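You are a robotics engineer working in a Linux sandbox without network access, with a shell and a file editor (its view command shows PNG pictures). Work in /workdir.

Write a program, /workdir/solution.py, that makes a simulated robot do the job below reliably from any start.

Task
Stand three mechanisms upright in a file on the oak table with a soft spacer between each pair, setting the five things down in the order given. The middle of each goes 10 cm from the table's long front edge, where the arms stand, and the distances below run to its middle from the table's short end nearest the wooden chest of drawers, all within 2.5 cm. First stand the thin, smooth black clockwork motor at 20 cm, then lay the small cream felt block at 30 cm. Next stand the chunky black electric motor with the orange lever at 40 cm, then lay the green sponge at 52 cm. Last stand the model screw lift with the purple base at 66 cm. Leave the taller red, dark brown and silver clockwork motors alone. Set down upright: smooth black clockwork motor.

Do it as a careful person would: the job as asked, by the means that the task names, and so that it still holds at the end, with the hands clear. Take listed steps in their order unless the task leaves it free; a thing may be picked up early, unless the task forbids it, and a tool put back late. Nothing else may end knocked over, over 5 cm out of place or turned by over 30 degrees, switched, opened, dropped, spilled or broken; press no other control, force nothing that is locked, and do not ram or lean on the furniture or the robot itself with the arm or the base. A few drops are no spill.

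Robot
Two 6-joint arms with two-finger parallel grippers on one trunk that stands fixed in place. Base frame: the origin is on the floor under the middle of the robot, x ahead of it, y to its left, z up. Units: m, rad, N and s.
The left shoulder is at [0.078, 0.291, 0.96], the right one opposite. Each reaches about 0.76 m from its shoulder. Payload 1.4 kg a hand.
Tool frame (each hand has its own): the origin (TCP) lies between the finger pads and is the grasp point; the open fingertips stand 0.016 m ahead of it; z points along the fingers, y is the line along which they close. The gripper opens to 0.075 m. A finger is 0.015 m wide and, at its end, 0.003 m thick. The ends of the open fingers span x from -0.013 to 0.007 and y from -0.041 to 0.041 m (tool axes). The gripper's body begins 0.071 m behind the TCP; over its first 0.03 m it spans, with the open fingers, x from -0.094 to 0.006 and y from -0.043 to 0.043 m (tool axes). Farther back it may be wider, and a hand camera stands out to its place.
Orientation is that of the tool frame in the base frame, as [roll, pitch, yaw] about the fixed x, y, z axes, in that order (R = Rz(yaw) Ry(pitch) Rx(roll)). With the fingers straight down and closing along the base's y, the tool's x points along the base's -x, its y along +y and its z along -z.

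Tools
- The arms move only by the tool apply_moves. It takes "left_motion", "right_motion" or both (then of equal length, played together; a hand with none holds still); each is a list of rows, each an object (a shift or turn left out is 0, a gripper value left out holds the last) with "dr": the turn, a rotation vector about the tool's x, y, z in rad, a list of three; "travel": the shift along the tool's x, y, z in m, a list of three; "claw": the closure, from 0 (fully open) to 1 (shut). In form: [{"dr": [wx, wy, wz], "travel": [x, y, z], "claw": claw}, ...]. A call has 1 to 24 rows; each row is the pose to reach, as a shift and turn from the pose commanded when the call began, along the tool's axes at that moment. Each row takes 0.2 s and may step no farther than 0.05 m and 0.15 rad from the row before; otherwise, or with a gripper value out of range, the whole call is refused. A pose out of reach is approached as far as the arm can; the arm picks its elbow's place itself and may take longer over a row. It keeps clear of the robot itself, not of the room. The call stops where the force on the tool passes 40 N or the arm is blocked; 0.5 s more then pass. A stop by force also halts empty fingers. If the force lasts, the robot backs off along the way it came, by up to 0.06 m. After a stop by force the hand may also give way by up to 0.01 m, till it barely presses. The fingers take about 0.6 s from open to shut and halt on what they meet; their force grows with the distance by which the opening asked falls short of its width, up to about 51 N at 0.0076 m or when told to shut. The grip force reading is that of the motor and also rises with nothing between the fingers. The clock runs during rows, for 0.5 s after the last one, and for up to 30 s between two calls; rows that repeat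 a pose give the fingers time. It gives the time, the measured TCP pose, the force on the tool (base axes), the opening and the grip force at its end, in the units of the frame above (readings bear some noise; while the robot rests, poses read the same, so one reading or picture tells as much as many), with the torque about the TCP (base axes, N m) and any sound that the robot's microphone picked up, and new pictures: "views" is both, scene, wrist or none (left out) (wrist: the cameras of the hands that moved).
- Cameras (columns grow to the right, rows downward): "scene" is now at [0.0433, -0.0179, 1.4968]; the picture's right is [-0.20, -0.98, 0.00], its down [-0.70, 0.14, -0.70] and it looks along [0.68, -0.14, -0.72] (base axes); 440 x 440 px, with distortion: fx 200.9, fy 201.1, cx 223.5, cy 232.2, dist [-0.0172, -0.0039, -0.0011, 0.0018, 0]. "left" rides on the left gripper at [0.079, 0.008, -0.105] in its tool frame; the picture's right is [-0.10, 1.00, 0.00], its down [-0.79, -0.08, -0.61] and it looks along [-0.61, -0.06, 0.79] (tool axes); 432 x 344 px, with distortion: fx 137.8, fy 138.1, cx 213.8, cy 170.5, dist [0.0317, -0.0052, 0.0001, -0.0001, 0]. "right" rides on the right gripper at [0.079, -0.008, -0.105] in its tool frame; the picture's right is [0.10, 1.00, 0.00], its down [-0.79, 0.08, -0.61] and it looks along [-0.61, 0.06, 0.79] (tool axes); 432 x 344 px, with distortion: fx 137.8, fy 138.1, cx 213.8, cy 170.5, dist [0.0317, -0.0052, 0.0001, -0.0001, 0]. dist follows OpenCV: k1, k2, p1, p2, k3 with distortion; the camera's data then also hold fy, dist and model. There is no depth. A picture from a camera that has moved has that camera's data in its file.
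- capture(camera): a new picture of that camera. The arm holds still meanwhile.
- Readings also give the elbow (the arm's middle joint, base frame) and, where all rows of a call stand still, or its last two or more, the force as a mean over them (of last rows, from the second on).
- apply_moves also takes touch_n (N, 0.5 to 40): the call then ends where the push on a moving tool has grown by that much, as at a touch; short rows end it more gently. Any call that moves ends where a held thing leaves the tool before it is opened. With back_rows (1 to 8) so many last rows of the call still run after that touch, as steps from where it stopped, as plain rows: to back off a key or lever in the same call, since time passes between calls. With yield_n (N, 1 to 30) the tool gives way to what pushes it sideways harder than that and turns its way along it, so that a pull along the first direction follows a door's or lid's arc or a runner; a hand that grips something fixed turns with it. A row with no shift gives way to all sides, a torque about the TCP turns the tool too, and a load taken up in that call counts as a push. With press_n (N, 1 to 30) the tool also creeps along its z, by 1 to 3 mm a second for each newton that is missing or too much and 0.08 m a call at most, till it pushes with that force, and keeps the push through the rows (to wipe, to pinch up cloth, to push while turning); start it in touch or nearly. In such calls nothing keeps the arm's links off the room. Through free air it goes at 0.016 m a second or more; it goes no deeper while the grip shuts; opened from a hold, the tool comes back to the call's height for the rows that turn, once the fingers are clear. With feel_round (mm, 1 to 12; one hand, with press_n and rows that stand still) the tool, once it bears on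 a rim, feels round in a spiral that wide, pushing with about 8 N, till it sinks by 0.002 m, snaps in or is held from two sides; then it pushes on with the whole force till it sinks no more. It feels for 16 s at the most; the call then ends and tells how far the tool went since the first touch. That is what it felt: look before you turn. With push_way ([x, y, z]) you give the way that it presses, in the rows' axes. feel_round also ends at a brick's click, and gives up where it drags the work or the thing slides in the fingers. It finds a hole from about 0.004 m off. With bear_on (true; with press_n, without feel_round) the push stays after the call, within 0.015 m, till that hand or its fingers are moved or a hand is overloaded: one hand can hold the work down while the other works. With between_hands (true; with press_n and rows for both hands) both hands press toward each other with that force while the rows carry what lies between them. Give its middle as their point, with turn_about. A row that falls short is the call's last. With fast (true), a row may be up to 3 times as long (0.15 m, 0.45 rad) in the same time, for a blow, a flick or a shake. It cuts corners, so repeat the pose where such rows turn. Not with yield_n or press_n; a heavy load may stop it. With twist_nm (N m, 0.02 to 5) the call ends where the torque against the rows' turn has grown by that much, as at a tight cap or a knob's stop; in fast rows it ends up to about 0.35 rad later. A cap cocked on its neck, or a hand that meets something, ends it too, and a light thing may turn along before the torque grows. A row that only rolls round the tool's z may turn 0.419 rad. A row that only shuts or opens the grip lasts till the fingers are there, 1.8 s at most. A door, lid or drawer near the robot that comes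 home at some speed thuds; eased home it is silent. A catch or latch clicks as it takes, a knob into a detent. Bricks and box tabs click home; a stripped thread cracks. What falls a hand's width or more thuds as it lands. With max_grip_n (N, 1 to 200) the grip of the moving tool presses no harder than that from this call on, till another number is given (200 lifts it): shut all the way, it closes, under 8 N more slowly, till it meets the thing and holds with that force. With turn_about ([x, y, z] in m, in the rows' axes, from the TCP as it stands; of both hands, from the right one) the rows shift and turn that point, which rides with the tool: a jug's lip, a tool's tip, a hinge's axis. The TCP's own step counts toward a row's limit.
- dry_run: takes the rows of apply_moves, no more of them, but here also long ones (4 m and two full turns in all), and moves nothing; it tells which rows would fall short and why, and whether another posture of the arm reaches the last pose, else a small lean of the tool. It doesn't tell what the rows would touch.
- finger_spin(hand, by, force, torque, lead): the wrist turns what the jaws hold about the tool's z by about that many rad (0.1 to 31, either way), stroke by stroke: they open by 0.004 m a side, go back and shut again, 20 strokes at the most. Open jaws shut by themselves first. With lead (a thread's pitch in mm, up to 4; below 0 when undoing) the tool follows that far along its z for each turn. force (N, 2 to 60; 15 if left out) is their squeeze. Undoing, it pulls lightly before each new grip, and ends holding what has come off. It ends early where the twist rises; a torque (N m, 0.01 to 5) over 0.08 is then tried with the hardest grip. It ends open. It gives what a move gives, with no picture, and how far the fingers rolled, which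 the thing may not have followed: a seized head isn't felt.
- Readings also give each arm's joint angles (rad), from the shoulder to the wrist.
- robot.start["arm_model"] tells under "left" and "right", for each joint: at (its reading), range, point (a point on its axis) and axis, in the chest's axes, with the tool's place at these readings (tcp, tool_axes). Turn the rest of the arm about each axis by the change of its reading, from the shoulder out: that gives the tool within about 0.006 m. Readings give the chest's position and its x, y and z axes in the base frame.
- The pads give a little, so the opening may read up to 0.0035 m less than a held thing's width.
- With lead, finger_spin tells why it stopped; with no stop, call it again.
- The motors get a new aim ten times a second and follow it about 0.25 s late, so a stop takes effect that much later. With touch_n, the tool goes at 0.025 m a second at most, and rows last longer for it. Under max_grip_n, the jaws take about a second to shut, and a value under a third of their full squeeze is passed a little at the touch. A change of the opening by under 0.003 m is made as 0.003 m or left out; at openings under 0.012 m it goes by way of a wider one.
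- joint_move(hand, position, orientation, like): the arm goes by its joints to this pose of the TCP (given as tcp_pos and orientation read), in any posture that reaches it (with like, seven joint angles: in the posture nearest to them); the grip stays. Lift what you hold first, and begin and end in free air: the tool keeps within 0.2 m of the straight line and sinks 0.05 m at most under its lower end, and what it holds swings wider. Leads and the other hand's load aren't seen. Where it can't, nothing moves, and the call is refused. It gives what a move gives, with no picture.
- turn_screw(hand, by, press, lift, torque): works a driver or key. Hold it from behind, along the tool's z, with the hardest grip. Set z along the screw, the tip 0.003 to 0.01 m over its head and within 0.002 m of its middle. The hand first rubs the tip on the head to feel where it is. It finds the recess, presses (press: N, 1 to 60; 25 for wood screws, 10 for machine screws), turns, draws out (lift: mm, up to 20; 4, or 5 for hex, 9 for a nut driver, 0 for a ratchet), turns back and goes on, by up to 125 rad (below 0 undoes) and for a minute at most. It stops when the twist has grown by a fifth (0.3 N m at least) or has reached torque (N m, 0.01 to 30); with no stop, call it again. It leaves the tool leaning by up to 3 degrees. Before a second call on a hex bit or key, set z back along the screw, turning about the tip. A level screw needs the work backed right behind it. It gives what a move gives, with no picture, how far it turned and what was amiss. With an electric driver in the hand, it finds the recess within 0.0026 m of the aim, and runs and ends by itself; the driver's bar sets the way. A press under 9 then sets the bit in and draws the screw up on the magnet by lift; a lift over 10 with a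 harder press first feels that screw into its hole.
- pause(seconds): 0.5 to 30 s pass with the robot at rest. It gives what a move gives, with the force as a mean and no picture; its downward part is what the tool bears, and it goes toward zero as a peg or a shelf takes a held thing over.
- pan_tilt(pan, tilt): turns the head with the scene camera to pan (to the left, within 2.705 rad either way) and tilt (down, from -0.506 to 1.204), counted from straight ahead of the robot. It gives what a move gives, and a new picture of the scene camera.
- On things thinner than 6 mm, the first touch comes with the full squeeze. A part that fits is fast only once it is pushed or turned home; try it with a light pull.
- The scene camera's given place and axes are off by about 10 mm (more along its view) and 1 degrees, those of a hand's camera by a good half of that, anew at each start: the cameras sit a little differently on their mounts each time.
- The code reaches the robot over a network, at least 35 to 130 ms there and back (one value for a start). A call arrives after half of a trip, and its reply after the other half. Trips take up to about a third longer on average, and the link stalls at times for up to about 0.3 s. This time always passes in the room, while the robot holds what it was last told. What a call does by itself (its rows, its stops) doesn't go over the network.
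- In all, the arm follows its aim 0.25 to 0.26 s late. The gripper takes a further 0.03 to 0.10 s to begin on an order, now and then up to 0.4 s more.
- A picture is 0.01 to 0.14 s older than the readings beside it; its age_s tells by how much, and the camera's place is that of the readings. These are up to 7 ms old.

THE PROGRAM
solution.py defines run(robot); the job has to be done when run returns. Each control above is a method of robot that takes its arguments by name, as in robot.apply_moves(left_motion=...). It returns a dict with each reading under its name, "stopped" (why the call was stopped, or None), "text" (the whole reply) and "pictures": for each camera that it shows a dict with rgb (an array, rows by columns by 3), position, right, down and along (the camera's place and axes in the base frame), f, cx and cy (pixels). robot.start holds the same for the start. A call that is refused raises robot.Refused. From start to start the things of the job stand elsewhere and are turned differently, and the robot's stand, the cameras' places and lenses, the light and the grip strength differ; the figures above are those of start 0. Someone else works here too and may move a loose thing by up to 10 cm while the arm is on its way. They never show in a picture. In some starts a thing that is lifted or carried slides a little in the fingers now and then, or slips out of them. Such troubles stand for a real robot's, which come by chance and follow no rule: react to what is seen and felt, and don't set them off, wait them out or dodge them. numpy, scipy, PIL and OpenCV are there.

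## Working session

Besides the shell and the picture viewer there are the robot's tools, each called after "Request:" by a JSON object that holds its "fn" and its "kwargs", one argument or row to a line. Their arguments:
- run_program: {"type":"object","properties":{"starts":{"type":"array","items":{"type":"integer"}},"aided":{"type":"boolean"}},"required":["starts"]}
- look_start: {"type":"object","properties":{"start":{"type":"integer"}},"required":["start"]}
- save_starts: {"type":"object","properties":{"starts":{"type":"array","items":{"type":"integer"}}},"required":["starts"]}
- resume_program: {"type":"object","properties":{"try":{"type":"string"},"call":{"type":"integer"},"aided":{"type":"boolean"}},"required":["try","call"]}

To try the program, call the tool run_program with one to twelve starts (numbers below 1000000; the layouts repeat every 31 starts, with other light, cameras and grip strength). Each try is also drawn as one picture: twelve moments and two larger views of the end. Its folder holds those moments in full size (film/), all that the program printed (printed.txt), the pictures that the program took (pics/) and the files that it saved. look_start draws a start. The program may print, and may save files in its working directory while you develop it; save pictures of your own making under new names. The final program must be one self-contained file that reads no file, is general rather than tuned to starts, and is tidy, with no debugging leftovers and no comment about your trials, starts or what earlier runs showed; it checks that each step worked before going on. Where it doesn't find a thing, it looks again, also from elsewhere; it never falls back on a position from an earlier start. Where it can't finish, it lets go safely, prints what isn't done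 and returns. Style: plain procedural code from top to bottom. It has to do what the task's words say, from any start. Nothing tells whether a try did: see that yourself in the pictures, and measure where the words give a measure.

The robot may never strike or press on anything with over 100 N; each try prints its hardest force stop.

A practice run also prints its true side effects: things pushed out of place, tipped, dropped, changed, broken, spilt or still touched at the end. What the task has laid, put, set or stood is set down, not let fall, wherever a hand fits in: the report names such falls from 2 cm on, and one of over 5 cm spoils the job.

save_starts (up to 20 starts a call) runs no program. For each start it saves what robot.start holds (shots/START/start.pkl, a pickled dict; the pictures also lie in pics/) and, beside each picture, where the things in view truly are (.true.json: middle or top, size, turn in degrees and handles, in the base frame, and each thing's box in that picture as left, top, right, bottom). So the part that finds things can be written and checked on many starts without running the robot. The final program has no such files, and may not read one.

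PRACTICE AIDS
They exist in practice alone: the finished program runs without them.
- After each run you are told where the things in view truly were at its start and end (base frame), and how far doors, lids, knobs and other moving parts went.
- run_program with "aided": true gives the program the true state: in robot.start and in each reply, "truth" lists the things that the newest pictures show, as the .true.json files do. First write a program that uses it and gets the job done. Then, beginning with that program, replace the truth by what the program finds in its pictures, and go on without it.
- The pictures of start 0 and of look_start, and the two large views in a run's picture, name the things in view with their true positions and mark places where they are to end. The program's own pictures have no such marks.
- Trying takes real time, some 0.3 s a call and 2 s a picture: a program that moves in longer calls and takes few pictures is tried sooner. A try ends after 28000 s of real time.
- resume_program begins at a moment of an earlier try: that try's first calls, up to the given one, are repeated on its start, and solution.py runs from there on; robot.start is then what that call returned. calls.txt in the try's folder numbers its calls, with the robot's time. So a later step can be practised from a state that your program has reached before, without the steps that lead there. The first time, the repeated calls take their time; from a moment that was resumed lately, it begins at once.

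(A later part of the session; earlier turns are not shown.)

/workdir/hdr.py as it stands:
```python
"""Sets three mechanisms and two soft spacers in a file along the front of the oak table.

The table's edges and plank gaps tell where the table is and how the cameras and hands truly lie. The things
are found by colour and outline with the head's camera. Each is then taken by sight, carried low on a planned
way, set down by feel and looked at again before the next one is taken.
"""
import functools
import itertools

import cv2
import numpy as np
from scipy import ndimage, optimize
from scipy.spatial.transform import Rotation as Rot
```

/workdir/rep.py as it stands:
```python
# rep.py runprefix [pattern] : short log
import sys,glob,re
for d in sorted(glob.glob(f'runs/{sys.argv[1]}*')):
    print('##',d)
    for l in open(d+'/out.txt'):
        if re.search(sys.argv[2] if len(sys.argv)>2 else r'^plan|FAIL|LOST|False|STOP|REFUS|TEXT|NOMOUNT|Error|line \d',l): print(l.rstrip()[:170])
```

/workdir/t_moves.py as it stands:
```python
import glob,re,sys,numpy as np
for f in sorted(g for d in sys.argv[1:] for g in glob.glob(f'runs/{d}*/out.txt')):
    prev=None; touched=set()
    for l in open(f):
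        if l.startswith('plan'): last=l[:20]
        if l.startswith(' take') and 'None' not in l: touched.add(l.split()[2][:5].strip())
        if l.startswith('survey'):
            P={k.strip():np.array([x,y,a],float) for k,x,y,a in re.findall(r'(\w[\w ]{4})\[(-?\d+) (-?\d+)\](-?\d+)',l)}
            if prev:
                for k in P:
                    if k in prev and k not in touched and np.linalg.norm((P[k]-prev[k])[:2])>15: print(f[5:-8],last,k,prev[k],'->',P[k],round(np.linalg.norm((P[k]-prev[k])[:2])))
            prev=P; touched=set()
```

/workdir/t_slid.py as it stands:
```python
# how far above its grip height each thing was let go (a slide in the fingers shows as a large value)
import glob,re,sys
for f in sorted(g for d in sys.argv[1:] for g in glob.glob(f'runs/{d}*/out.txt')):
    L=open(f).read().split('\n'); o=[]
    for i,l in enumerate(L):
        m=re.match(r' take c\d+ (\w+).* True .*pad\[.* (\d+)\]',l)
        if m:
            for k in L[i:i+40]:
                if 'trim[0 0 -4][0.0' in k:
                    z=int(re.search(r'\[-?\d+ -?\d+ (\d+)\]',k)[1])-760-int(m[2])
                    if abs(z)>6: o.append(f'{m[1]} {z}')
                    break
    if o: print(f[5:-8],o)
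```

Request:
{"fn": "run_program", "kwargs": {
  "starts": [1013,1014,1015,1016,1017,1018,1019,1020,1021,1022,1023,1024]
}}

```text
start 1013: the program ran to its end; ended at 278 s after 179 calls; force stops 0; side effects: none; picture: runs/026_start1013/film.png
truly, at the start (base frame, m): smooth black clockwork motor middle [0.498, -0.19, 0.798], turned 0.0 degrees; table front top [0.46, 0.6, 0.76], turned -90.0 degrees; hard felt polishing block middle [0.45, -0.016, 0.771], turned -114.0 degrees; electric motor middle [0.534, 0.147, 0.792], turned 0.0 degrees; sponge middle [0.604, -0.082, 0.776]; model screw lift middle [0.722, 0.257, 0.831], turned -90.0 degrees; electric motor shaft middle [0.506, 0.134, 0.792], turned to 0.0 degrees (shut 0.0, open 360.0); smooth black clockwork motor drive shaft middle [0.517, -0.191, 0.83], turned to 0.0 degrees (shut 0.0, open 360.0); kitchen scale tare button middle [0.634, -0.34, 0.779], slid to -0.0 (shut 0.0, open 0.002); lift screw crank middle [0.759, 0.243, 0.878], turned to -0.0 degrees (shut 0.0, open 2160.0)
truly, at the end (base frame, m): smooth black clockwork motor middle [0.426, -0.202, 0.798], turned 0.0 degrees; table front top [0.46, 0.6, 0.76], turned -90.0 degrees; hard felt polishing block middle [0.437, -0.099, 0.771], turned -179.0 degrees; electric motor middle [0.429, 0.006, 0.792], turned -1.0 degrees; sponge middle [0.439, 0.114, 0.776]; model screw lift middle [0.432, 0.262, 0.831], turned -93.0 degrees
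truly, parts that move: electric motor shaft turns from 0 (shut) to 360 (open) degrees: 0 at the start, 0 to 0 on the way, -0 at the end; smooth black clockwork motor drive shaft turns from 0 (shut) to 360 (open) degrees: 0 at the start, 0 to 0 on the way, -0 at the end; kitchen scale tare button slides from 0 (shut) to 2 (open) mm: -0 at the start, -0 to -0 on the way, -0 at the end; lift screw crank turns from 0 (shut) to 2160 (open) degrees: -0 at the start, -0 to -0 on the way, -0 at the end; lift platform slides from 0 (shut) to 49 (open) mm: -0 at the start, -0 to -0 on the way, -0 at the end; electric motor reversing lever turns from 0 (shut) to 28 (open) degrees: 0 at the start, 0 to 0 on the way, 0 at the end; speed knob turns from 0 (shut) to 270 (open) degrees: 0 at the start, 0 to 0 on the way, 0 at the end; nickel motor reversing lever turns from 0 (shut) to 24 (open) degrees: -0 at the start, -0 to -0 on the way, -0 at the end
All five things are in their places.

start 1014: the program ran to its end; ended at 298 s after 183 calls; force stops 0; side effects: none; picture: runs/026_start1014/film.png
truly, at the start (base frame, m): smooth black clockwork motor middle [0.572, -0.186, 0.798], turned 0.0 degrees; table front top [0.51, 0.6, 0.76], turned -90.0 degrees; hard felt polishing block middle [0.623, -0.066, 0.771], turned 46.0 degrees; electric motor middle [0.581, 0.064, 0.792], turned 0.0 degrees; sponge middle [0.687, -0.148, 0.776]; model screw lift middle [0.582, 0.31, 0.831], turned -90.0 degrees; lift platform middle [0.595, 0.31, 0.781], slid to -0.0 (shut 0.0, open 0.049)
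truly, at the end (base frame, m): smooth black clockwork motor middle [0.475, -0.202, 0.798], turned 0.0 degrees; table front top [0.51, 0.6, 0.76], turned -90.0 degrees; hard felt polishing block middle [0.484, -0.102, 0.771], turned 0.0 degrees; electric motor middle [0.476, 0.004, 0.792], turned 0.0 degrees; sponge middle [0.488, 0.114, 0.776]; model screw lift middle [0.479, 0.259, 0.831], turned -88.0 degrees
truly, parts that move: lift platform slides from 0 (shut) to 49 (open) mm: -0 at the start, -0 to -0 on the way, -0 at the end; lift screw crank turns from 0 (shut) to 2160 (open) degrees: -0 at the start, -0 to -0 on the way, 0 at the end; smooth black clockwork motor drive shaft turns from 0 (shut) to 360 (open) degrees: 0 at the start, 0 to 0 on the way, 0 at the end; kitchen scale tare button slides from 0 (shut) to 2 (open) mm: -0 at the start, -0 to -0 on the way, -0 at the end; electric motor shaft turns from 0 (shut) to 360 (open) degrees: 0 at the start, 0 to 0 on the way, -0 at the end; electric motor reversing lever turns from 0 (shut) to 28 (open) degrees: 0 at the start, 0 to 0 on the way, 0 at the end; power switch slides from 0 (shut) to 12 (open) mm: 0 at the start, 0 to 0 on the way, 0 at the end; speed knob turns from 0 (shut) to 270 (open) degrees: 0 at the start, 0 to 0 on the way, 0 at the end
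All five things are in their places.

start 1015: the program ran to its end; ended at 293 s after 183 calls; force stops 0; side effects: none; picture: runs/026_start1015/film.png
truly, at the start (base frame, m): smooth black clockwork motor middle [0.472, -0.106, 0.798], turned 0.0 degrees; table front top [0.41, 0.65, 0.76], turned -90.0 degrees; hard felt polishing block middle [0.457, -0.04, 0.771], turned 61.0 degrees; electric motor middle [0.457, 0.148, 0.792], turned 0.0 degrees; sponge middle [0.554, -0.021, 0.776]; model screw lift middle [0.583, 0.3, 0.831], turned -90.0 degrees; electric motor shaft middle [0.429, 0.135, 0.792], turned to 0.0 degrees (shut 0.0, open 360.0); smooth black clockwork motor drive shaft middle [0.491, -0.107, 0.83], turned to 0.0 degrees (shut 0.0, open 360.0); lift screw crank middle [0.62, 0.286, 0.878], turned to -0.0 degrees (shut 0.0, open 2160.0); lift platform middle [0.596, 0.3, 0.781], slid to -0.0 (shut 0.0, open 0.049)
truly, at the end (base frame, m): smooth black clockwork motor middle [0.382, -0.151, 0.798], turned 1.0 degrees; table front top [0.41, 0.65, 0.76], turned -90.0 degrees; hard felt polishing block middle [0.381, -0.049, 0.771], turned 89.0 degrees; electric motor middle [0.375, 0.051, 0.792], turned -1.0 degrees; sponge middle [0.381, 0.17, 0.776]; model screw lift middle [0.382, 0.309, 0.831], turned -91.0 degrees; lift screw crank middle [0.418, 0.294, 0.878], turned to -0.0 degrees (shut 0.0, open 2160.0); lift platform middle [0.395, 0.308, 0.781], slid to -0.0 (shut 0.0, open 0.049)
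truly, parts that move: electric motor shaft turns from 0 (shut) to 360 (open) degrees: 0 at the start, 0 to 0 on the way, -0 at the end; smooth black clockwork motor drive shaft turns from 0 (shut) to 360 (open) degrees: 0 at the start, 0 to 0 on the way, 0 at the end; lift screw crank turns from 0 (shut) to 2160 (open) degrees: -0 at the start, -0 to -0 on the way, -0 at the end; lift platform slides from 0 (shut) to 49 (open) mm: -0 at the start, -0 to -0 on the way, -0 at the end; kitchen scale tare button slides from 0 (shut) to 2 (open) mm: -0 at the start, -0 to -0 on the way, -0 at the end; electric motor reversing lever turns from 0 (shut) to 28 (open) degrees: 0 at the start, 0 to 0 on the way, 0 at the end; smooth black motor brake lever turns from 0 (shut) to -22 (open) degrees: 0 at the start, 0 to 0 on the way, 0 at the end; outer terminal nut turns from 0 (shut) to 360 (open) degrees: -0 at the start, -0 to -0 on the way, -0 at the end
All five things are in their places.

start 1016: the program ran to its end; ended at 300 s after 188 calls; force stops 0; side effects: none; picture: runs/026_start1016/film.png
truly, at the start (base frame, m): smooth black clockwork motor middle [0.485, -0.172, 0.798], turned 0.0 degrees; table front top [0.46, 0.55, 0.76], turned -90.0 degrees; hard felt polishing block middle [0.476, -0.099, 0.771], turned 49.0 degrees; electric motor middle [0.52, 0.075, 0.792], turned 0.0 degrees; sponge middle [0.587, -0.062, 0.776]; model screw lift middle [0.575, 0.194, 0.831], turned -90.0 degrees; lift screw crank middle [0.612, 0.18, 0.878], turned to -0.0 degrees (shut 0.0, open 2160.0); lift platform middle [0.588, 0.194, 0.781], slid to -0.0 (shut 0.0, open 0.049); smooth black clockwork motor drive shaft middle [0.504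, -0.173, 0.83], turned to 0.0 degrees (shut 0.0, open 360.0)
truly, at the end (base frame, m): smooth black clockwork motor middle [0.433, -0.249, 0.798], turned -1.0 degrees; table front top [0.46, 0.55, 0.76], turned -90.0 degrees; hard felt polishing block middle [0.431, -0.15, 0.771], turned 0.0 degrees; electric motor middle [0.428, -0.046, 0.792], turned 1.0 degrees; sponge middle [0.438, 0.07, 0.776]; model screw lift middle [0.431, 0.209, 0.831], turned -88.0 degrees
truly, parts that move: lift screw crank turns from 0 (shut) to 2160 (open) degrees: -0 at the start, -0 to -0 on the way, -0 at the end; lift platform slides from 0 (shut) to 49 (open) mm: -0 at the start, -0 to -0 on the way, -0 at the end; smooth black clockwork motor drive shaft turns from 0 (shut) to 360 (open) degrees: 0 at the start, 0 to 0 on the way, -0 at the end; electric motor shaft turns from 0 (shut) to 360 (open) degrees: 0 at the start, 0 to 0 on the way, -0 at the end; kitchen scale tare button slides from 0 (shut) to 2 (open) mm: -0 at the start, -0 to -0 on the way, -0 at the end; electric motor reversing lever turns from 0 (shut) to 28 (open) degrees: 0 at the start, 0 to 0 on the way, 0 at the end; outer terminal nut neck slides from 0 (shut) to 1 (open) mm: 0 at the start, 0 to 0 on the way, 0 at the end
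All five things are in their places.

start 1017: the program ran to its end; ended at 279 s after 178 calls; force stops 0; side effects: none; picture: runs/026_start1017/film.png
truly, at the start (base frame, m): smooth black clockwork motor middle [0.476, -0.172, 0.798], turned 0.0 degrees; table front top [0.41, 0.6, 0.76], turned -90.0 degrees; hard felt polishing block middle [0.486, -0.056, 0.771], turned 35.0 degrees; electric motor middle [0.478, 0.145, 0.792], turned 0.0 degrees; sponge middle [0.585, -0.091, 0.776]; model screw lift middle [0.534, 0.4, 0.831], turned -90.0 degrees; electric motor shaft middle [0.45, 0.132, 0.792], turned to 0.0 degrees (shut 0.0, open 360.0); smooth black clockwork motor drive shaft middle [0.495, -0.172, 0.83], turned to 0.0 degrees (shut 0.0, open 360.0); lift screw crank middle [0.571, 0.386, 0.878], turned to -0.0 degrees (shut 0.0, open 2160.0)
truly, at the end (base frame, m): smooth black clockwork motor middle [0.376, -0.201, 0.798], turned 0.0 degrees; table front top [0.41, 0.6, 0.76], turned -90.0 degrees; hard felt polishing block middle [0.385, -0.102, 0.771], turned 0.0 degrees; electric motor middle [0.378, 0.005, 0.792], turned -1.0 degrees; sponge middle [0.389, 0.12, 0.776]; model screw lift middle [0.381, 0.262, 0.831], turned -89.0 degrees; lift screw crank middle [0.418, 0.249, 0.878], turned to -0.0 degrees (shut 0.0, open 2160.0)
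truly, parts that move: electric motor shaft turns from 0 (shut) to 360 (open) degrees: 0 at the start, 0 to 0 on the way, -0 at the end; smooth black clockwork motor drive shaft turns from 0 (shut) to 360 (open) degrees: 0 at the start, 0 to 0 on the way, 0 at the end; lift screw crank turns from 0 (shut) to 2160 (open) degrees: -0 at the start, -0 to -0 on the way, -0 at the end; lift platform slides from 0 (shut) to 49 (open) mm: -0 at the start, -0 to -0 on the way, -0 at the end; kitchen scale tare button slides from 0 (shut) to 2 (open) mm: -0 at the start, -0 to -0 on the way, -0 at the end; electric motor reversing lever turns from 0 (shut) to 28 (open) degrees: 0 at the start, 0 to 0 on the way, 0 at the end; speed knob turns from 0 (shut) to 270 (open) degrees: 0 at the start, 0 to 0 on the way, 0 at the end; nickel motor reversing lever turns from 0 (shut) to 24 (open) degrees: -0 at the start, -0 to -0 on the way, -0 at the end
All five things are in their places.

start 1018: the program ran to its end; ended at 294 s after 184 calls; force stops 0; side effects: none; picture: runs/026_start1018/film.png
truly, at the start (base frame, m): smooth black clockwork motor middle [0.49, -0.153, 0.798], turned 0.0 degrees; table front top [0.46, 0.6, 0.76], turned -90.0 degrees; hard felt polishing block middle [0.468, 0.002, 0.771], turned 178.0 degrees; electric motor middle [0.543, 0.134, 0.792], turned 0.0 degrees; sponge middle [0.62, -0.081, 0.776]; model screw lift middle [0.687, 0.316, 0.831], turned -90.0 degrees; electric motor shaft middle [0.515, 0.121, 0.792], turned to 0.0 degrees (shut 0.0, open 360.0); smooth black clockwork motor drive shaft middle [0.509, -0.153, 0.83], turned to 0.0 degrees (shut 0.0, open 360.0); lift screw crank middle [0.724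, 0.302, 0.878], turned to -0.0 degrees (shut 0.0, open 2160.0); lift platform middle [0.7, 0.316, 0.781], slid to -0.0 (shut 0.0, open 0.049)
truly, at the end (base frame, m): smooth black clockwork motor middle [0.43, -0.202, 0.798], turned 0.0 degrees; table front top [0.46, 0.6, 0.76], turned -90.0 degrees; hard felt polishing block middle [0.433, -0.097, 0.771], turned 179.0 degrees; electric motor middle [0.427, 0.01, 0.792], turned 0.0 degrees; sponge middle [0.432, 0.117, 0.776]; model screw lift middle [0.43, 0.263, 0.831], turned -91.0 degrees
truly, parts that move: electric motor shaft turns from 0 (shut) to 360 (open) degrees: 0 at the start, 0 to 0 on the way, -0 at the end; smooth black clockwork motor drive shaft turns from 0 (shut) to 360 (open) degrees: 0 at the start, 0 to 0 on the way, 0 at the end; lift screw crank turns from 0 (shut) to 2160 (open) degrees: -0 at the start, -0 to -0 on the way, -0 at the end; lift platform slides from 0 (shut) to 49 (open) mm: -0 at the start, -0 to -0 on the way, -0 at the end; kitchen scale tare button slides from 0 (shut) to 2 (open) mm: -0 at the start, -0 to -0 on the way, -0 at the end; electric motor reversing lever turns from 0 (shut) to 28 (open) degrees: 0 at the start, 0 to 0 on the way, 0 at the end; speed knob turns from 0 (shut) to 270 (open) degrees: 0 at the start, 0 to 0 on the way, 0 at the end; nickel motor reversing lever turns from 0 (shut) to 24 (open) degrees: -0 at the start, -0 to -0 on the way, -0 at the end
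All five things are in their places.

start 1019: the program ran to its end; ended at 301 s after 184 calls; force stops 0; side effects: none; picture: runs/026_start1019/film.png
truly, at the start (base frame, m): smooth black clockwork motor middle [0.483, -0.162, 0.798], turned 0.0 degrees; table front top [0.41, 0.6, 0.76], turned -90.0 degrees; hard felt polishing block middle [0.511, -0.018, 0.771], turned -100.0 degrees; electric motor middle [0.499, 0.096, 0.792], turned 0.0 degrees; sponge middle [0.607, -0.064, 0.776]; model screw lift middle [0.527, 0.229, 0.831], turned -90.0 degrees; electric motor shaft middle [0.471, 0.083, 0.792], turned to 0.0 degrees (shut 0.0, open 360.0); lift screw crank middle [0.564, 0.215, 0.878], turned to -0.0 degrees (shut 0.0, open 2160.0); lift platform middle [0.54, 0.229, 0.781], slid to -0.0 (shut 0.0, open 0.049); smooth black clockwork motor drive shaft middle [0.502, -0.162, 0.83], turned to 0.0 degrees (shut 0.0, open 360.0)
truly, at the end (base frame, m): smooth black clockwork motor middle [0.376, -0.202, 0.798], turned 0.0 degrees; table front top [0.41, 0.6, 0.76], turned -90.0 degrees; hard felt polishing block middle [0.384, -0.101, 0.771], turned -91.0 degrees; electric motor middle [0.376, 0.006, 0.792], turned 0.0 degrees; sponge middle [0.378, 0.123, 0.776]; model screw lift middle [0.383, 0.26, 0.831], turned -89.0 degrees
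truly, parts that move: electric motor shaft turns from 0 (shut) to 360 (open) degrees: 0 at the start, 0 to 0 on the way, -0 at the end; lift screw crank turns from 0 (shut) to 2160 (open) degrees: -0 at the start, -0 to -0 on the way, -0 at the end; lift platform slides from 0 (shut) to 49 (open) mm: -0 at the start, -0 to -0 on the way, -0 at the end; smooth black clockwork motor drive shaft turns from 0 (shut) to 360 (open) degrees: 0 at the start, 0 to 0 on the way, 0 at the end; kitchen scale tare button slides from 0 (shut) to 2 (open) mm: -0 at the start, -0 to -0 on the way, -0 at the end; electric motor reversing lever turns from 0 (shut) to 28 (open) degrees: 0 at the start, 0 to 0 on the way, 0 at the end
All five things are in their places.

start 1020: the program ran to its end; ended at 296 s after 186 calls; force stops 0; side effects: none; picture: runs/026_start1020/film.png
truly, at the start (base frame, m): smooth black clockwork motor middle [0.591, -0.177, 0.798], turned 0.0 degrees; table front top [0.51, 0.6, 0.76], turned -90.0 degrees; hard felt polishing block middle [0.517, 0.043, 0.771], turned 32.0 degrees; electric motor middle [0.586, 0.135, 0.792], turned 0.0 degrees; sponge middle [0.723, -0.149, 0.776]; model screw lift middle [0.668, 0.406, 0.831], turned -90.0 degrees; electric motor shaft middle [0.558, 0.122, 0.792], turned to 0.0 degrees (shut 0.0, open 360.0)
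truly, at the end (base frame, m): smooth black clockwork motor middle [0.475, -0.2, 0.798], turned 0.0 degrees; table front top [0.51, 0.6, 0.76], turned -90.0 degrees; hard felt polishing block middle [0.483, -0.099, 0.771], turned 0.0 degrees; electric motor middle [0.477, 0.007, 0.792], turned 0.0 degrees; sponge middle [0.482, 0.121, 0.776]; model screw lift middle [0.481, 0.26, 0.831], turned -89.0 degrees
truly, parts that move: electric motor shaft turns from 0 (shut) to 360 (open) degrees: 0 at the start, 0 to 0 on the way, -0 at the end; lift screw crank turns from 0 (shut) to 2160 (open) degrees: -0 at the start, -0 to 0.1 on the way, -0 at the end; lift platform slides from 0 (shut) to 49 (open) mm: -0 at the start, -0 to -0 on the way, -0 at the end; smooth black clockwork motor drive shaft turns from 0 (shut) to 360 (open) degrees: 0 at the start, 0 to 0 on the way, -0 at the end; kitchen scale tare button slides from 0 (shut) to 2 (open) mm: -0 at the start, -0 to -0 on the way, -0 at the end; electric motor reversing lever turns from 0 (shut) to 28 (open) degrees: 0 at the start, 0 to 0 on the way, 0 at the end; outer terminal nut turns from 0 (shut) to 360 (open) degrees: -0 at the start, -0 to -0 on the way, -0 at the end; speed knob turns from 0 (shut) to 270 (open) degrees: 0 at the start, 0 to 0 on the way, 0 at the end
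All five things are in their places.

start 1021: the program ran to its end; ended at 284 s after 182 calls; force stops 0; side effects: none; picture: runs/026_start1021/film.png
truly, at the start (base frame, m): smooth black clockwork motor middle [0.488, -0.22, 0.798], turned 0.0 degrees; table front top [0.41, 0.55, 0.76], turned -90.0 degrees; hard felt polishing block middle [0.457, -0.005, 0.771], turned 178.0 degrees; electric motor middle [0.505, 0.168, 0.792], turned 0.0 degrees; sponge middle [0.593, -0.124, 0.776]; model screw lift middle [0.548, 0.342, 0.831], turned -90.0 degrees; electric motor shaft middle [0.477, 0.155, 0.792], turned to 0.0 degrees (shut 0.0, open 360.0); lift screw crank middle [0.585, 0.328, 0.878], turned to -0.0 degrees (shut 0.0, open 2160.0); smooth black clockwork motor drive shaft middle [0.507, -0.221, 0.83], turned to 0.0 degrees (shut 0.0, open 360.0); lift platform middle [0.561, 0.342, 0.781], slid to -0.0 (shut 0.0, open 0.049)
truly, at the end (base frame, m): smooth black clockwork motor middle [0.376, -0.248, 0.798], turned 1.0 degrees; table front top [0.41, 0.55, 0.76], turned -90.0 degrees; hard felt polishing block middle [0.383, -0.15, 0.771], turned -179.0 degrees; electric motor middle [0.382, -0.044, 0.792], turned 0.0 degrees; sponge middle [0.39, 0.063, 0.776]; model screw lift middle [0.383, 0.212, 0.831], turned -91.0 degrees
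truly, parts that move: electric motor shaft turns from 0 (shut) to 360 (open) degrees: 0 at the start, 0 to 0 on the way, -0 at the end; lift screw crank turns from 0 (shut) to 2160 (open) degrees: -0 at the start, -0 to -0 on the way, -0 at the end; smooth black clockwork motor drive shaft turns from 0 (shut) to 360 (open) degrees: 0 at the start, 0 to 0 on the way, 0 at the end; lift platform slides from 0 (shut) to 49 (open) mm: -0 at the start, -0 to -0 on the way, -0 at the end; kitchen scale tare button slides from 0 (shut) to 2 (open) mm: -0 at the start, -0 to -0 on the way, -0 at the end; electric motor reversing lever turns from 0 (shut) to 28 (open) degrees: 0 at the start, 0 to 0 on the way, 0 at the end; speed knob turns from 0 (shut) to 270 (open) degrees: 0 at the start, 0 to 0 on the way, 0 at the end; nickel motor reversing lever turns from 0 (shut) to 24 (open) degrees: -0 at the start, -0 to -0 on the way, -0 at the end
All five things are in their places.

start 1022: the program ran to its end; ended at 326 s after 200 calls; force stops 0; side effects: none; picture: runs/026_start1022/film.png
truly, at the start (base frame, m): smooth black clockwork motor middle [0.5, -0.15, 0.798], turned 0.0 degrees; table front top [0.46, 0.65, 0.76], turned -90.0 degrees; hard felt polishing block middle [0.578, 0.028, 0.771], turned 15.0 degrees; electric motor middle [0.539, 0.126, 0.792], turned 0.0 degrees; sponge middle [0.537, -0.055, 0.776]; model screw lift middle [0.566, 0.284, 0.831], turned -90.0 degrees; lift screw crank middle [0.603, 0.27, 0.878], turned to -0.0 degrees (shut 0.0, open 2160.0); lift platform middle [0.579, 0.284, 0.781], slid to -0.0 (shut 0.0, open 0.049); smooth black clockwork motor drive shaft middle [0.519, -0.151, 0.83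], turned to 0.0 degrees (shut 0.0, open 360.0)
truly, at the end (base frame, m): smooth black clockwork motor middle [0.428, -0.152, 0.798], turned 0.0 degrees; table front top [0.46, 0.65, 0.76], turned -90.0 degrees; hard felt polishing block middle [0.429, -0.043, 0.771], turned 0.0 degrees; electric motor middle [0.43, 0.053, 0.792], turned -1.0 degrees; sponge middle [0.429, 0.165, 0.776]; model screw lift middle [0.43, 0.307, 0.831], turned -92.0 degrees; lift screw crank middle [0.466, 0.292, 0.878], turned to 0.1 degrees (shut 0.0, open 2160.0)
truly, parts that move: lift screw crank turns from 0 (shut) to 2160 (open) degrees: -0 at the start, -0 to 0.1 on the way, 0.1 at the end; lift platform slides from 0 (shut) to 49 (open) mm: -0 at the start, -0 to -0 on the way, 0 at the end; smooth black clockwork motor drive shaft turns from 0 (shut) to 360 (open) degrees: 0 at the start, 0 to 0 on the way, 0 at the end; electric motor shaft turns from 0 (shut) to 360 (open) degrees: 0 at the start, 0 to 0 on the way, -0 at the end; kitchen scale tare button slides from 0 (shut) to 2 (open) mm: -0 at the start, -0 to -0 on the way, -0 at the end; electric motor reversing lever turns from 0 (shut) to 28 (open) degrees: 0 at the start, 0 to 0 on the way, 0 at the end; speed knob turns from 0 (shut) to 270 (open) degrees: 0 at the start, 0 to 0 on the way, 0 at the end; smooth black motor brake lever turns from 0 (shut) to -22 (open) degrees: 0 at the start, 0 to 0 on the way, 0 at the end
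All five things are in their places.

start 1023: the program ran to its end; ended at 300 s after 184 calls; force stops 0; side effects: none; picture: runs/026_start1023/film.png
truly, at the start (base frame, m): smooth black clockwork motor middle [0.473, -0.196, 0.798], turned 0.0 degrees; table front top [0.46, 0.55, 0.76], turned -90.0 degrees; hard felt polishing block middle [0.466, -0.028, 0.771], turned 80.0 degrees; electric motor middle [0.547, 0.086, 0.792], turned 0.0 degrees; sponge middle [0.686, -0.168, 0.776]; model screw lift middle [0.681, 0.187, 0.831], turned -90.0 degrees; smooth black clockwork motor drive shaft middle [0.492, -0.197, 0.83], turned to 0.0 degrees (shut 0.0, open 360.0); lift screw crank middle [0.718, 0.173, 0.878], turned to -0.0 degrees (shut 0.0, open 2160.0); lift platform middle [0.694, 0.187, 0.781], slid to -0.0 (shut 0.0, open 0.049)
truly, at the end (base frame, m): smooth black clockwork motor middle [0.432, -0.25, 0.798], turned 0.0 degrees; table front top [0.46, 0.55, 0.76], turned -90.0 degrees; hard felt polishing block middle [0.432, -0.149, 0.771], turned 89.0 degrees; electric motor middle [0.43, -0.047, 0.792], turned 0.0 degrees; sponge middle [0.438, 0.064, 0.776]; model screw lift middle [0.431, 0.21, 0.831], turned -90.0 degrees
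truly, parts that move: smooth black clockwork motor drive shaft turns from 0 (shut) to 360 (open) degrees: 0 at the start, 0 to 0 on the way, 0 at the end; lift screw crank turns from 0 (shut) to 2160 (open) degrees: -0 at the start, -0 to -0 on the way, -0 at the end; lift platform slides from 0 (shut) to 49 (open) mm: -0 at the start, -0 to -0 on the way, -0 at the end; kitchen scale tare button slides from 0 (shut) to 2 (open) mm: -0 at the start, -0 to -0 on the way, -0 at the end; electric motor shaft turns from 0 (shut) to 360 (open) degrees: 0 at the start, 0 to 0 on the way, -0 at the end; electric motor reversing lever turns from 0 (shut) to 28 (open) degrees: 0 at the start, 0 to 0 on the way, 0 at the end; speed knob turns from 0 (shut) to 270 (open) degrees: 0 at the start, 0 to 0 on the way, 0 at the end; nickel motor reversing lever turns from 0 (shut) to 24 (open) degrees: -0 at the start, -0 to -0 on the way, -0 at the end
All five things are in their places.

start 1024: the program ran to its end; ended at 292 s after 185 calls; force stops 0; side effects: none; picture: runs/026_start1024/film.png
truly, at the start (base frame, m): smooth black clockwork motor middle [0.504, -0.111, 0.798], turned 0.0 degrees; table front top [0.41, 0.65, 0.76], turned -90.0 degrees; hard felt polishing block middle [0.491, 0.027, 0.771], turned 12.0 degrees; electric motor middle [0.479, 0.107, 0.792], turned 0.0 degrees; sponge middle [0.635, -0.064, 0.776]; model screw lift middle [0.611, 0.39, 0.831], turned -90.0 degrees; electric motor shaft middle [0.451, 0.094, 0.792], turned to 0.0 degrees (shut 0.0, open 360.0); lift screw crank middle [0.648, 0.376, 0.878], turned to -0.0 degrees (shut 0.0, open 2160.0); lift platform middle [0.624, 0.39, 0.781], slid to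 -0.0 (shut 0.0, open 0.049); smooth black clockwork motor drive shaft middle [0.523, -0.112, 0.83], turned to 0.0 degrees (shut 0.0, open 360.0)
truly, at the end (base frame, m): smooth black clockwork motor middle [0.377, -0.149, 0.798], turned 0.0 degrees; table front top [0.41, 0.65, 0.76], turned -90.0 degrees; hard felt polishing block middle [0.385, -0.049, 0.771], turned 1.0 degrees; electric motor middle [0.379, 0.052, 0.792], turned 0.0 degrees; sponge middle [0.379, 0.17, 0.776]; model screw lift middle [0.379, 0.31, 0.831], turned -90.0 degrees; lift screw crank middle [0.416, 0.296, 0.878], turned to -0.0 degrees (shut 0.0, open 2160.0); lift platform middle [0.392, 0.31, 0.781], slid to -0.0 (shut 0.0, open 0.049)
truly, parts that move: electric motor shaft turns from 0 (shut) to 360 (open) degrees: 0 at the start, 0 to 0 on the way, 0 at the end; lift screw crank turns from 0 (shut) to 2160 (open) degrees: -0 at the start, -0 to 0.1 on the way, -0 at the end; lift platform slides from 0 (shut) to 49 (open) mm: -0 at the start, -0 to -0 on the way, -0 at the end; smooth black clockwork motor drive shaft turns from 0 (shut) to 360 (open) degrees: 0 at the start, 0 to 0 on the way, 0 at the end; kitchen scale tare button slides from 0 (shut) to 2 (open) mm: -0 at the start, -0 to -0 on the way, -0 at the end; electric motor reversing lever turns from 0 (shut) to 28 (open) degrees: 0 at the start, 0 to 0 on the way, 0 at the end; smooth black motor reversing lever turns from 0 (shut) to -20 (open) degrees: 0 at the start, 0 to 0 on the way, 0 at the end; speed knob turns from 0 (shut) to 270 (open) degrees: 0 at the start, 0 to 0 on the way, 0 at the end
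All five things are in their places.
```

```bash
cd /workdir && ls && cp solution.py sol_026.py && ls runs | tail -20 && cat build.py
```

```text
build.py
c4.pkl
cal5.pkl
cal5_old.pkl
devtail.py
dv.py
ed.py
hdr.py
kin.py
ld.py
mkcams.py
mont.py
mv.py
parts
pics
pp.py
rep.py
runs
shots
sol_012.py
sol_013.py
sol_014.py
sol_015.py
sol_016.py
sol_020.py
sol_023.py
sol_024.py
solution.py
ss.py
ss2.py
start0
sv.py
t_b.py
t_ba.py
t_ba0.py
t_c.py
t_dbg.py
t_err.py
t_felt.py
t_fing.py
t_first.py
t_hand.py
t_hfit.py
t_jo.py
t_jo2.py
t_l.py
t_mod.py
t_mot.py
t_moves.py
t_plan.py
t_refit.py
t_room.py
t_scene.py
t_shift.py
t_side.py
t_slid.py
t_surv.py
t_x.py
tab.py
v
views.pkl
x_room.py
x_slip.py
024_start1006
024_start1007
024_start1008
024_start1009
024_start1010
024_start1011
025_start1008
025_start1012
026_start1013
026_start1014
026_start1015
026_start1016
026_start1017
026_start1018
026_start1019
026_start1020
026_start1021
026_start1022
026_start1023
026_start1024
import glob,sys,re
s=open('hdr.py').read()+''.join(('\n\n' if i else '')+open(f).read() for i,f in enumerate(sorted(glob.glob('parts/*.py'))))
if 'final' in sys.argv: s=re.sub(r'(?m)^ *DBG\[.*\n','',s)
else: s+=open('devtail.py').read()+(open(sys.argv[1]).read() if len(sys.argv)>1 else '')
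open('solution.py','w').write(s); compile(s,'solution.py','exec'); print(len(s.split('\n')),'lines')
```

```bash
cd /workdir && python rep.py 026 'FAIL|STOP|REFUS|TEXT|LOST|ROOM|False|line \d' | cut -c1-220 | head -60; python t_slid.py 026 | head -40; python t_moves.py 026 | head -30
```

```text
## runs/026_start1013
## runs/026_start1014
## runs/026_start1015
## runs/026_start1016
## runs/026_start1017
## runs/026_start1018
## runs/026_start1019
## runs/026_start1020
## runs/026_start1021
## runs/026_start1022
  refit felt block d[12 -2][-0.6] match 0.06 shown 1.00 LOST
 take c53 felt block False held None pad[12 0 21]
  refit felt block d[18 -1][-0.9] match 0.11 shown 1.00 LOST
## runs/026_start1023
## runs/026_start1024
026_start1015 ['sponge -7']
```

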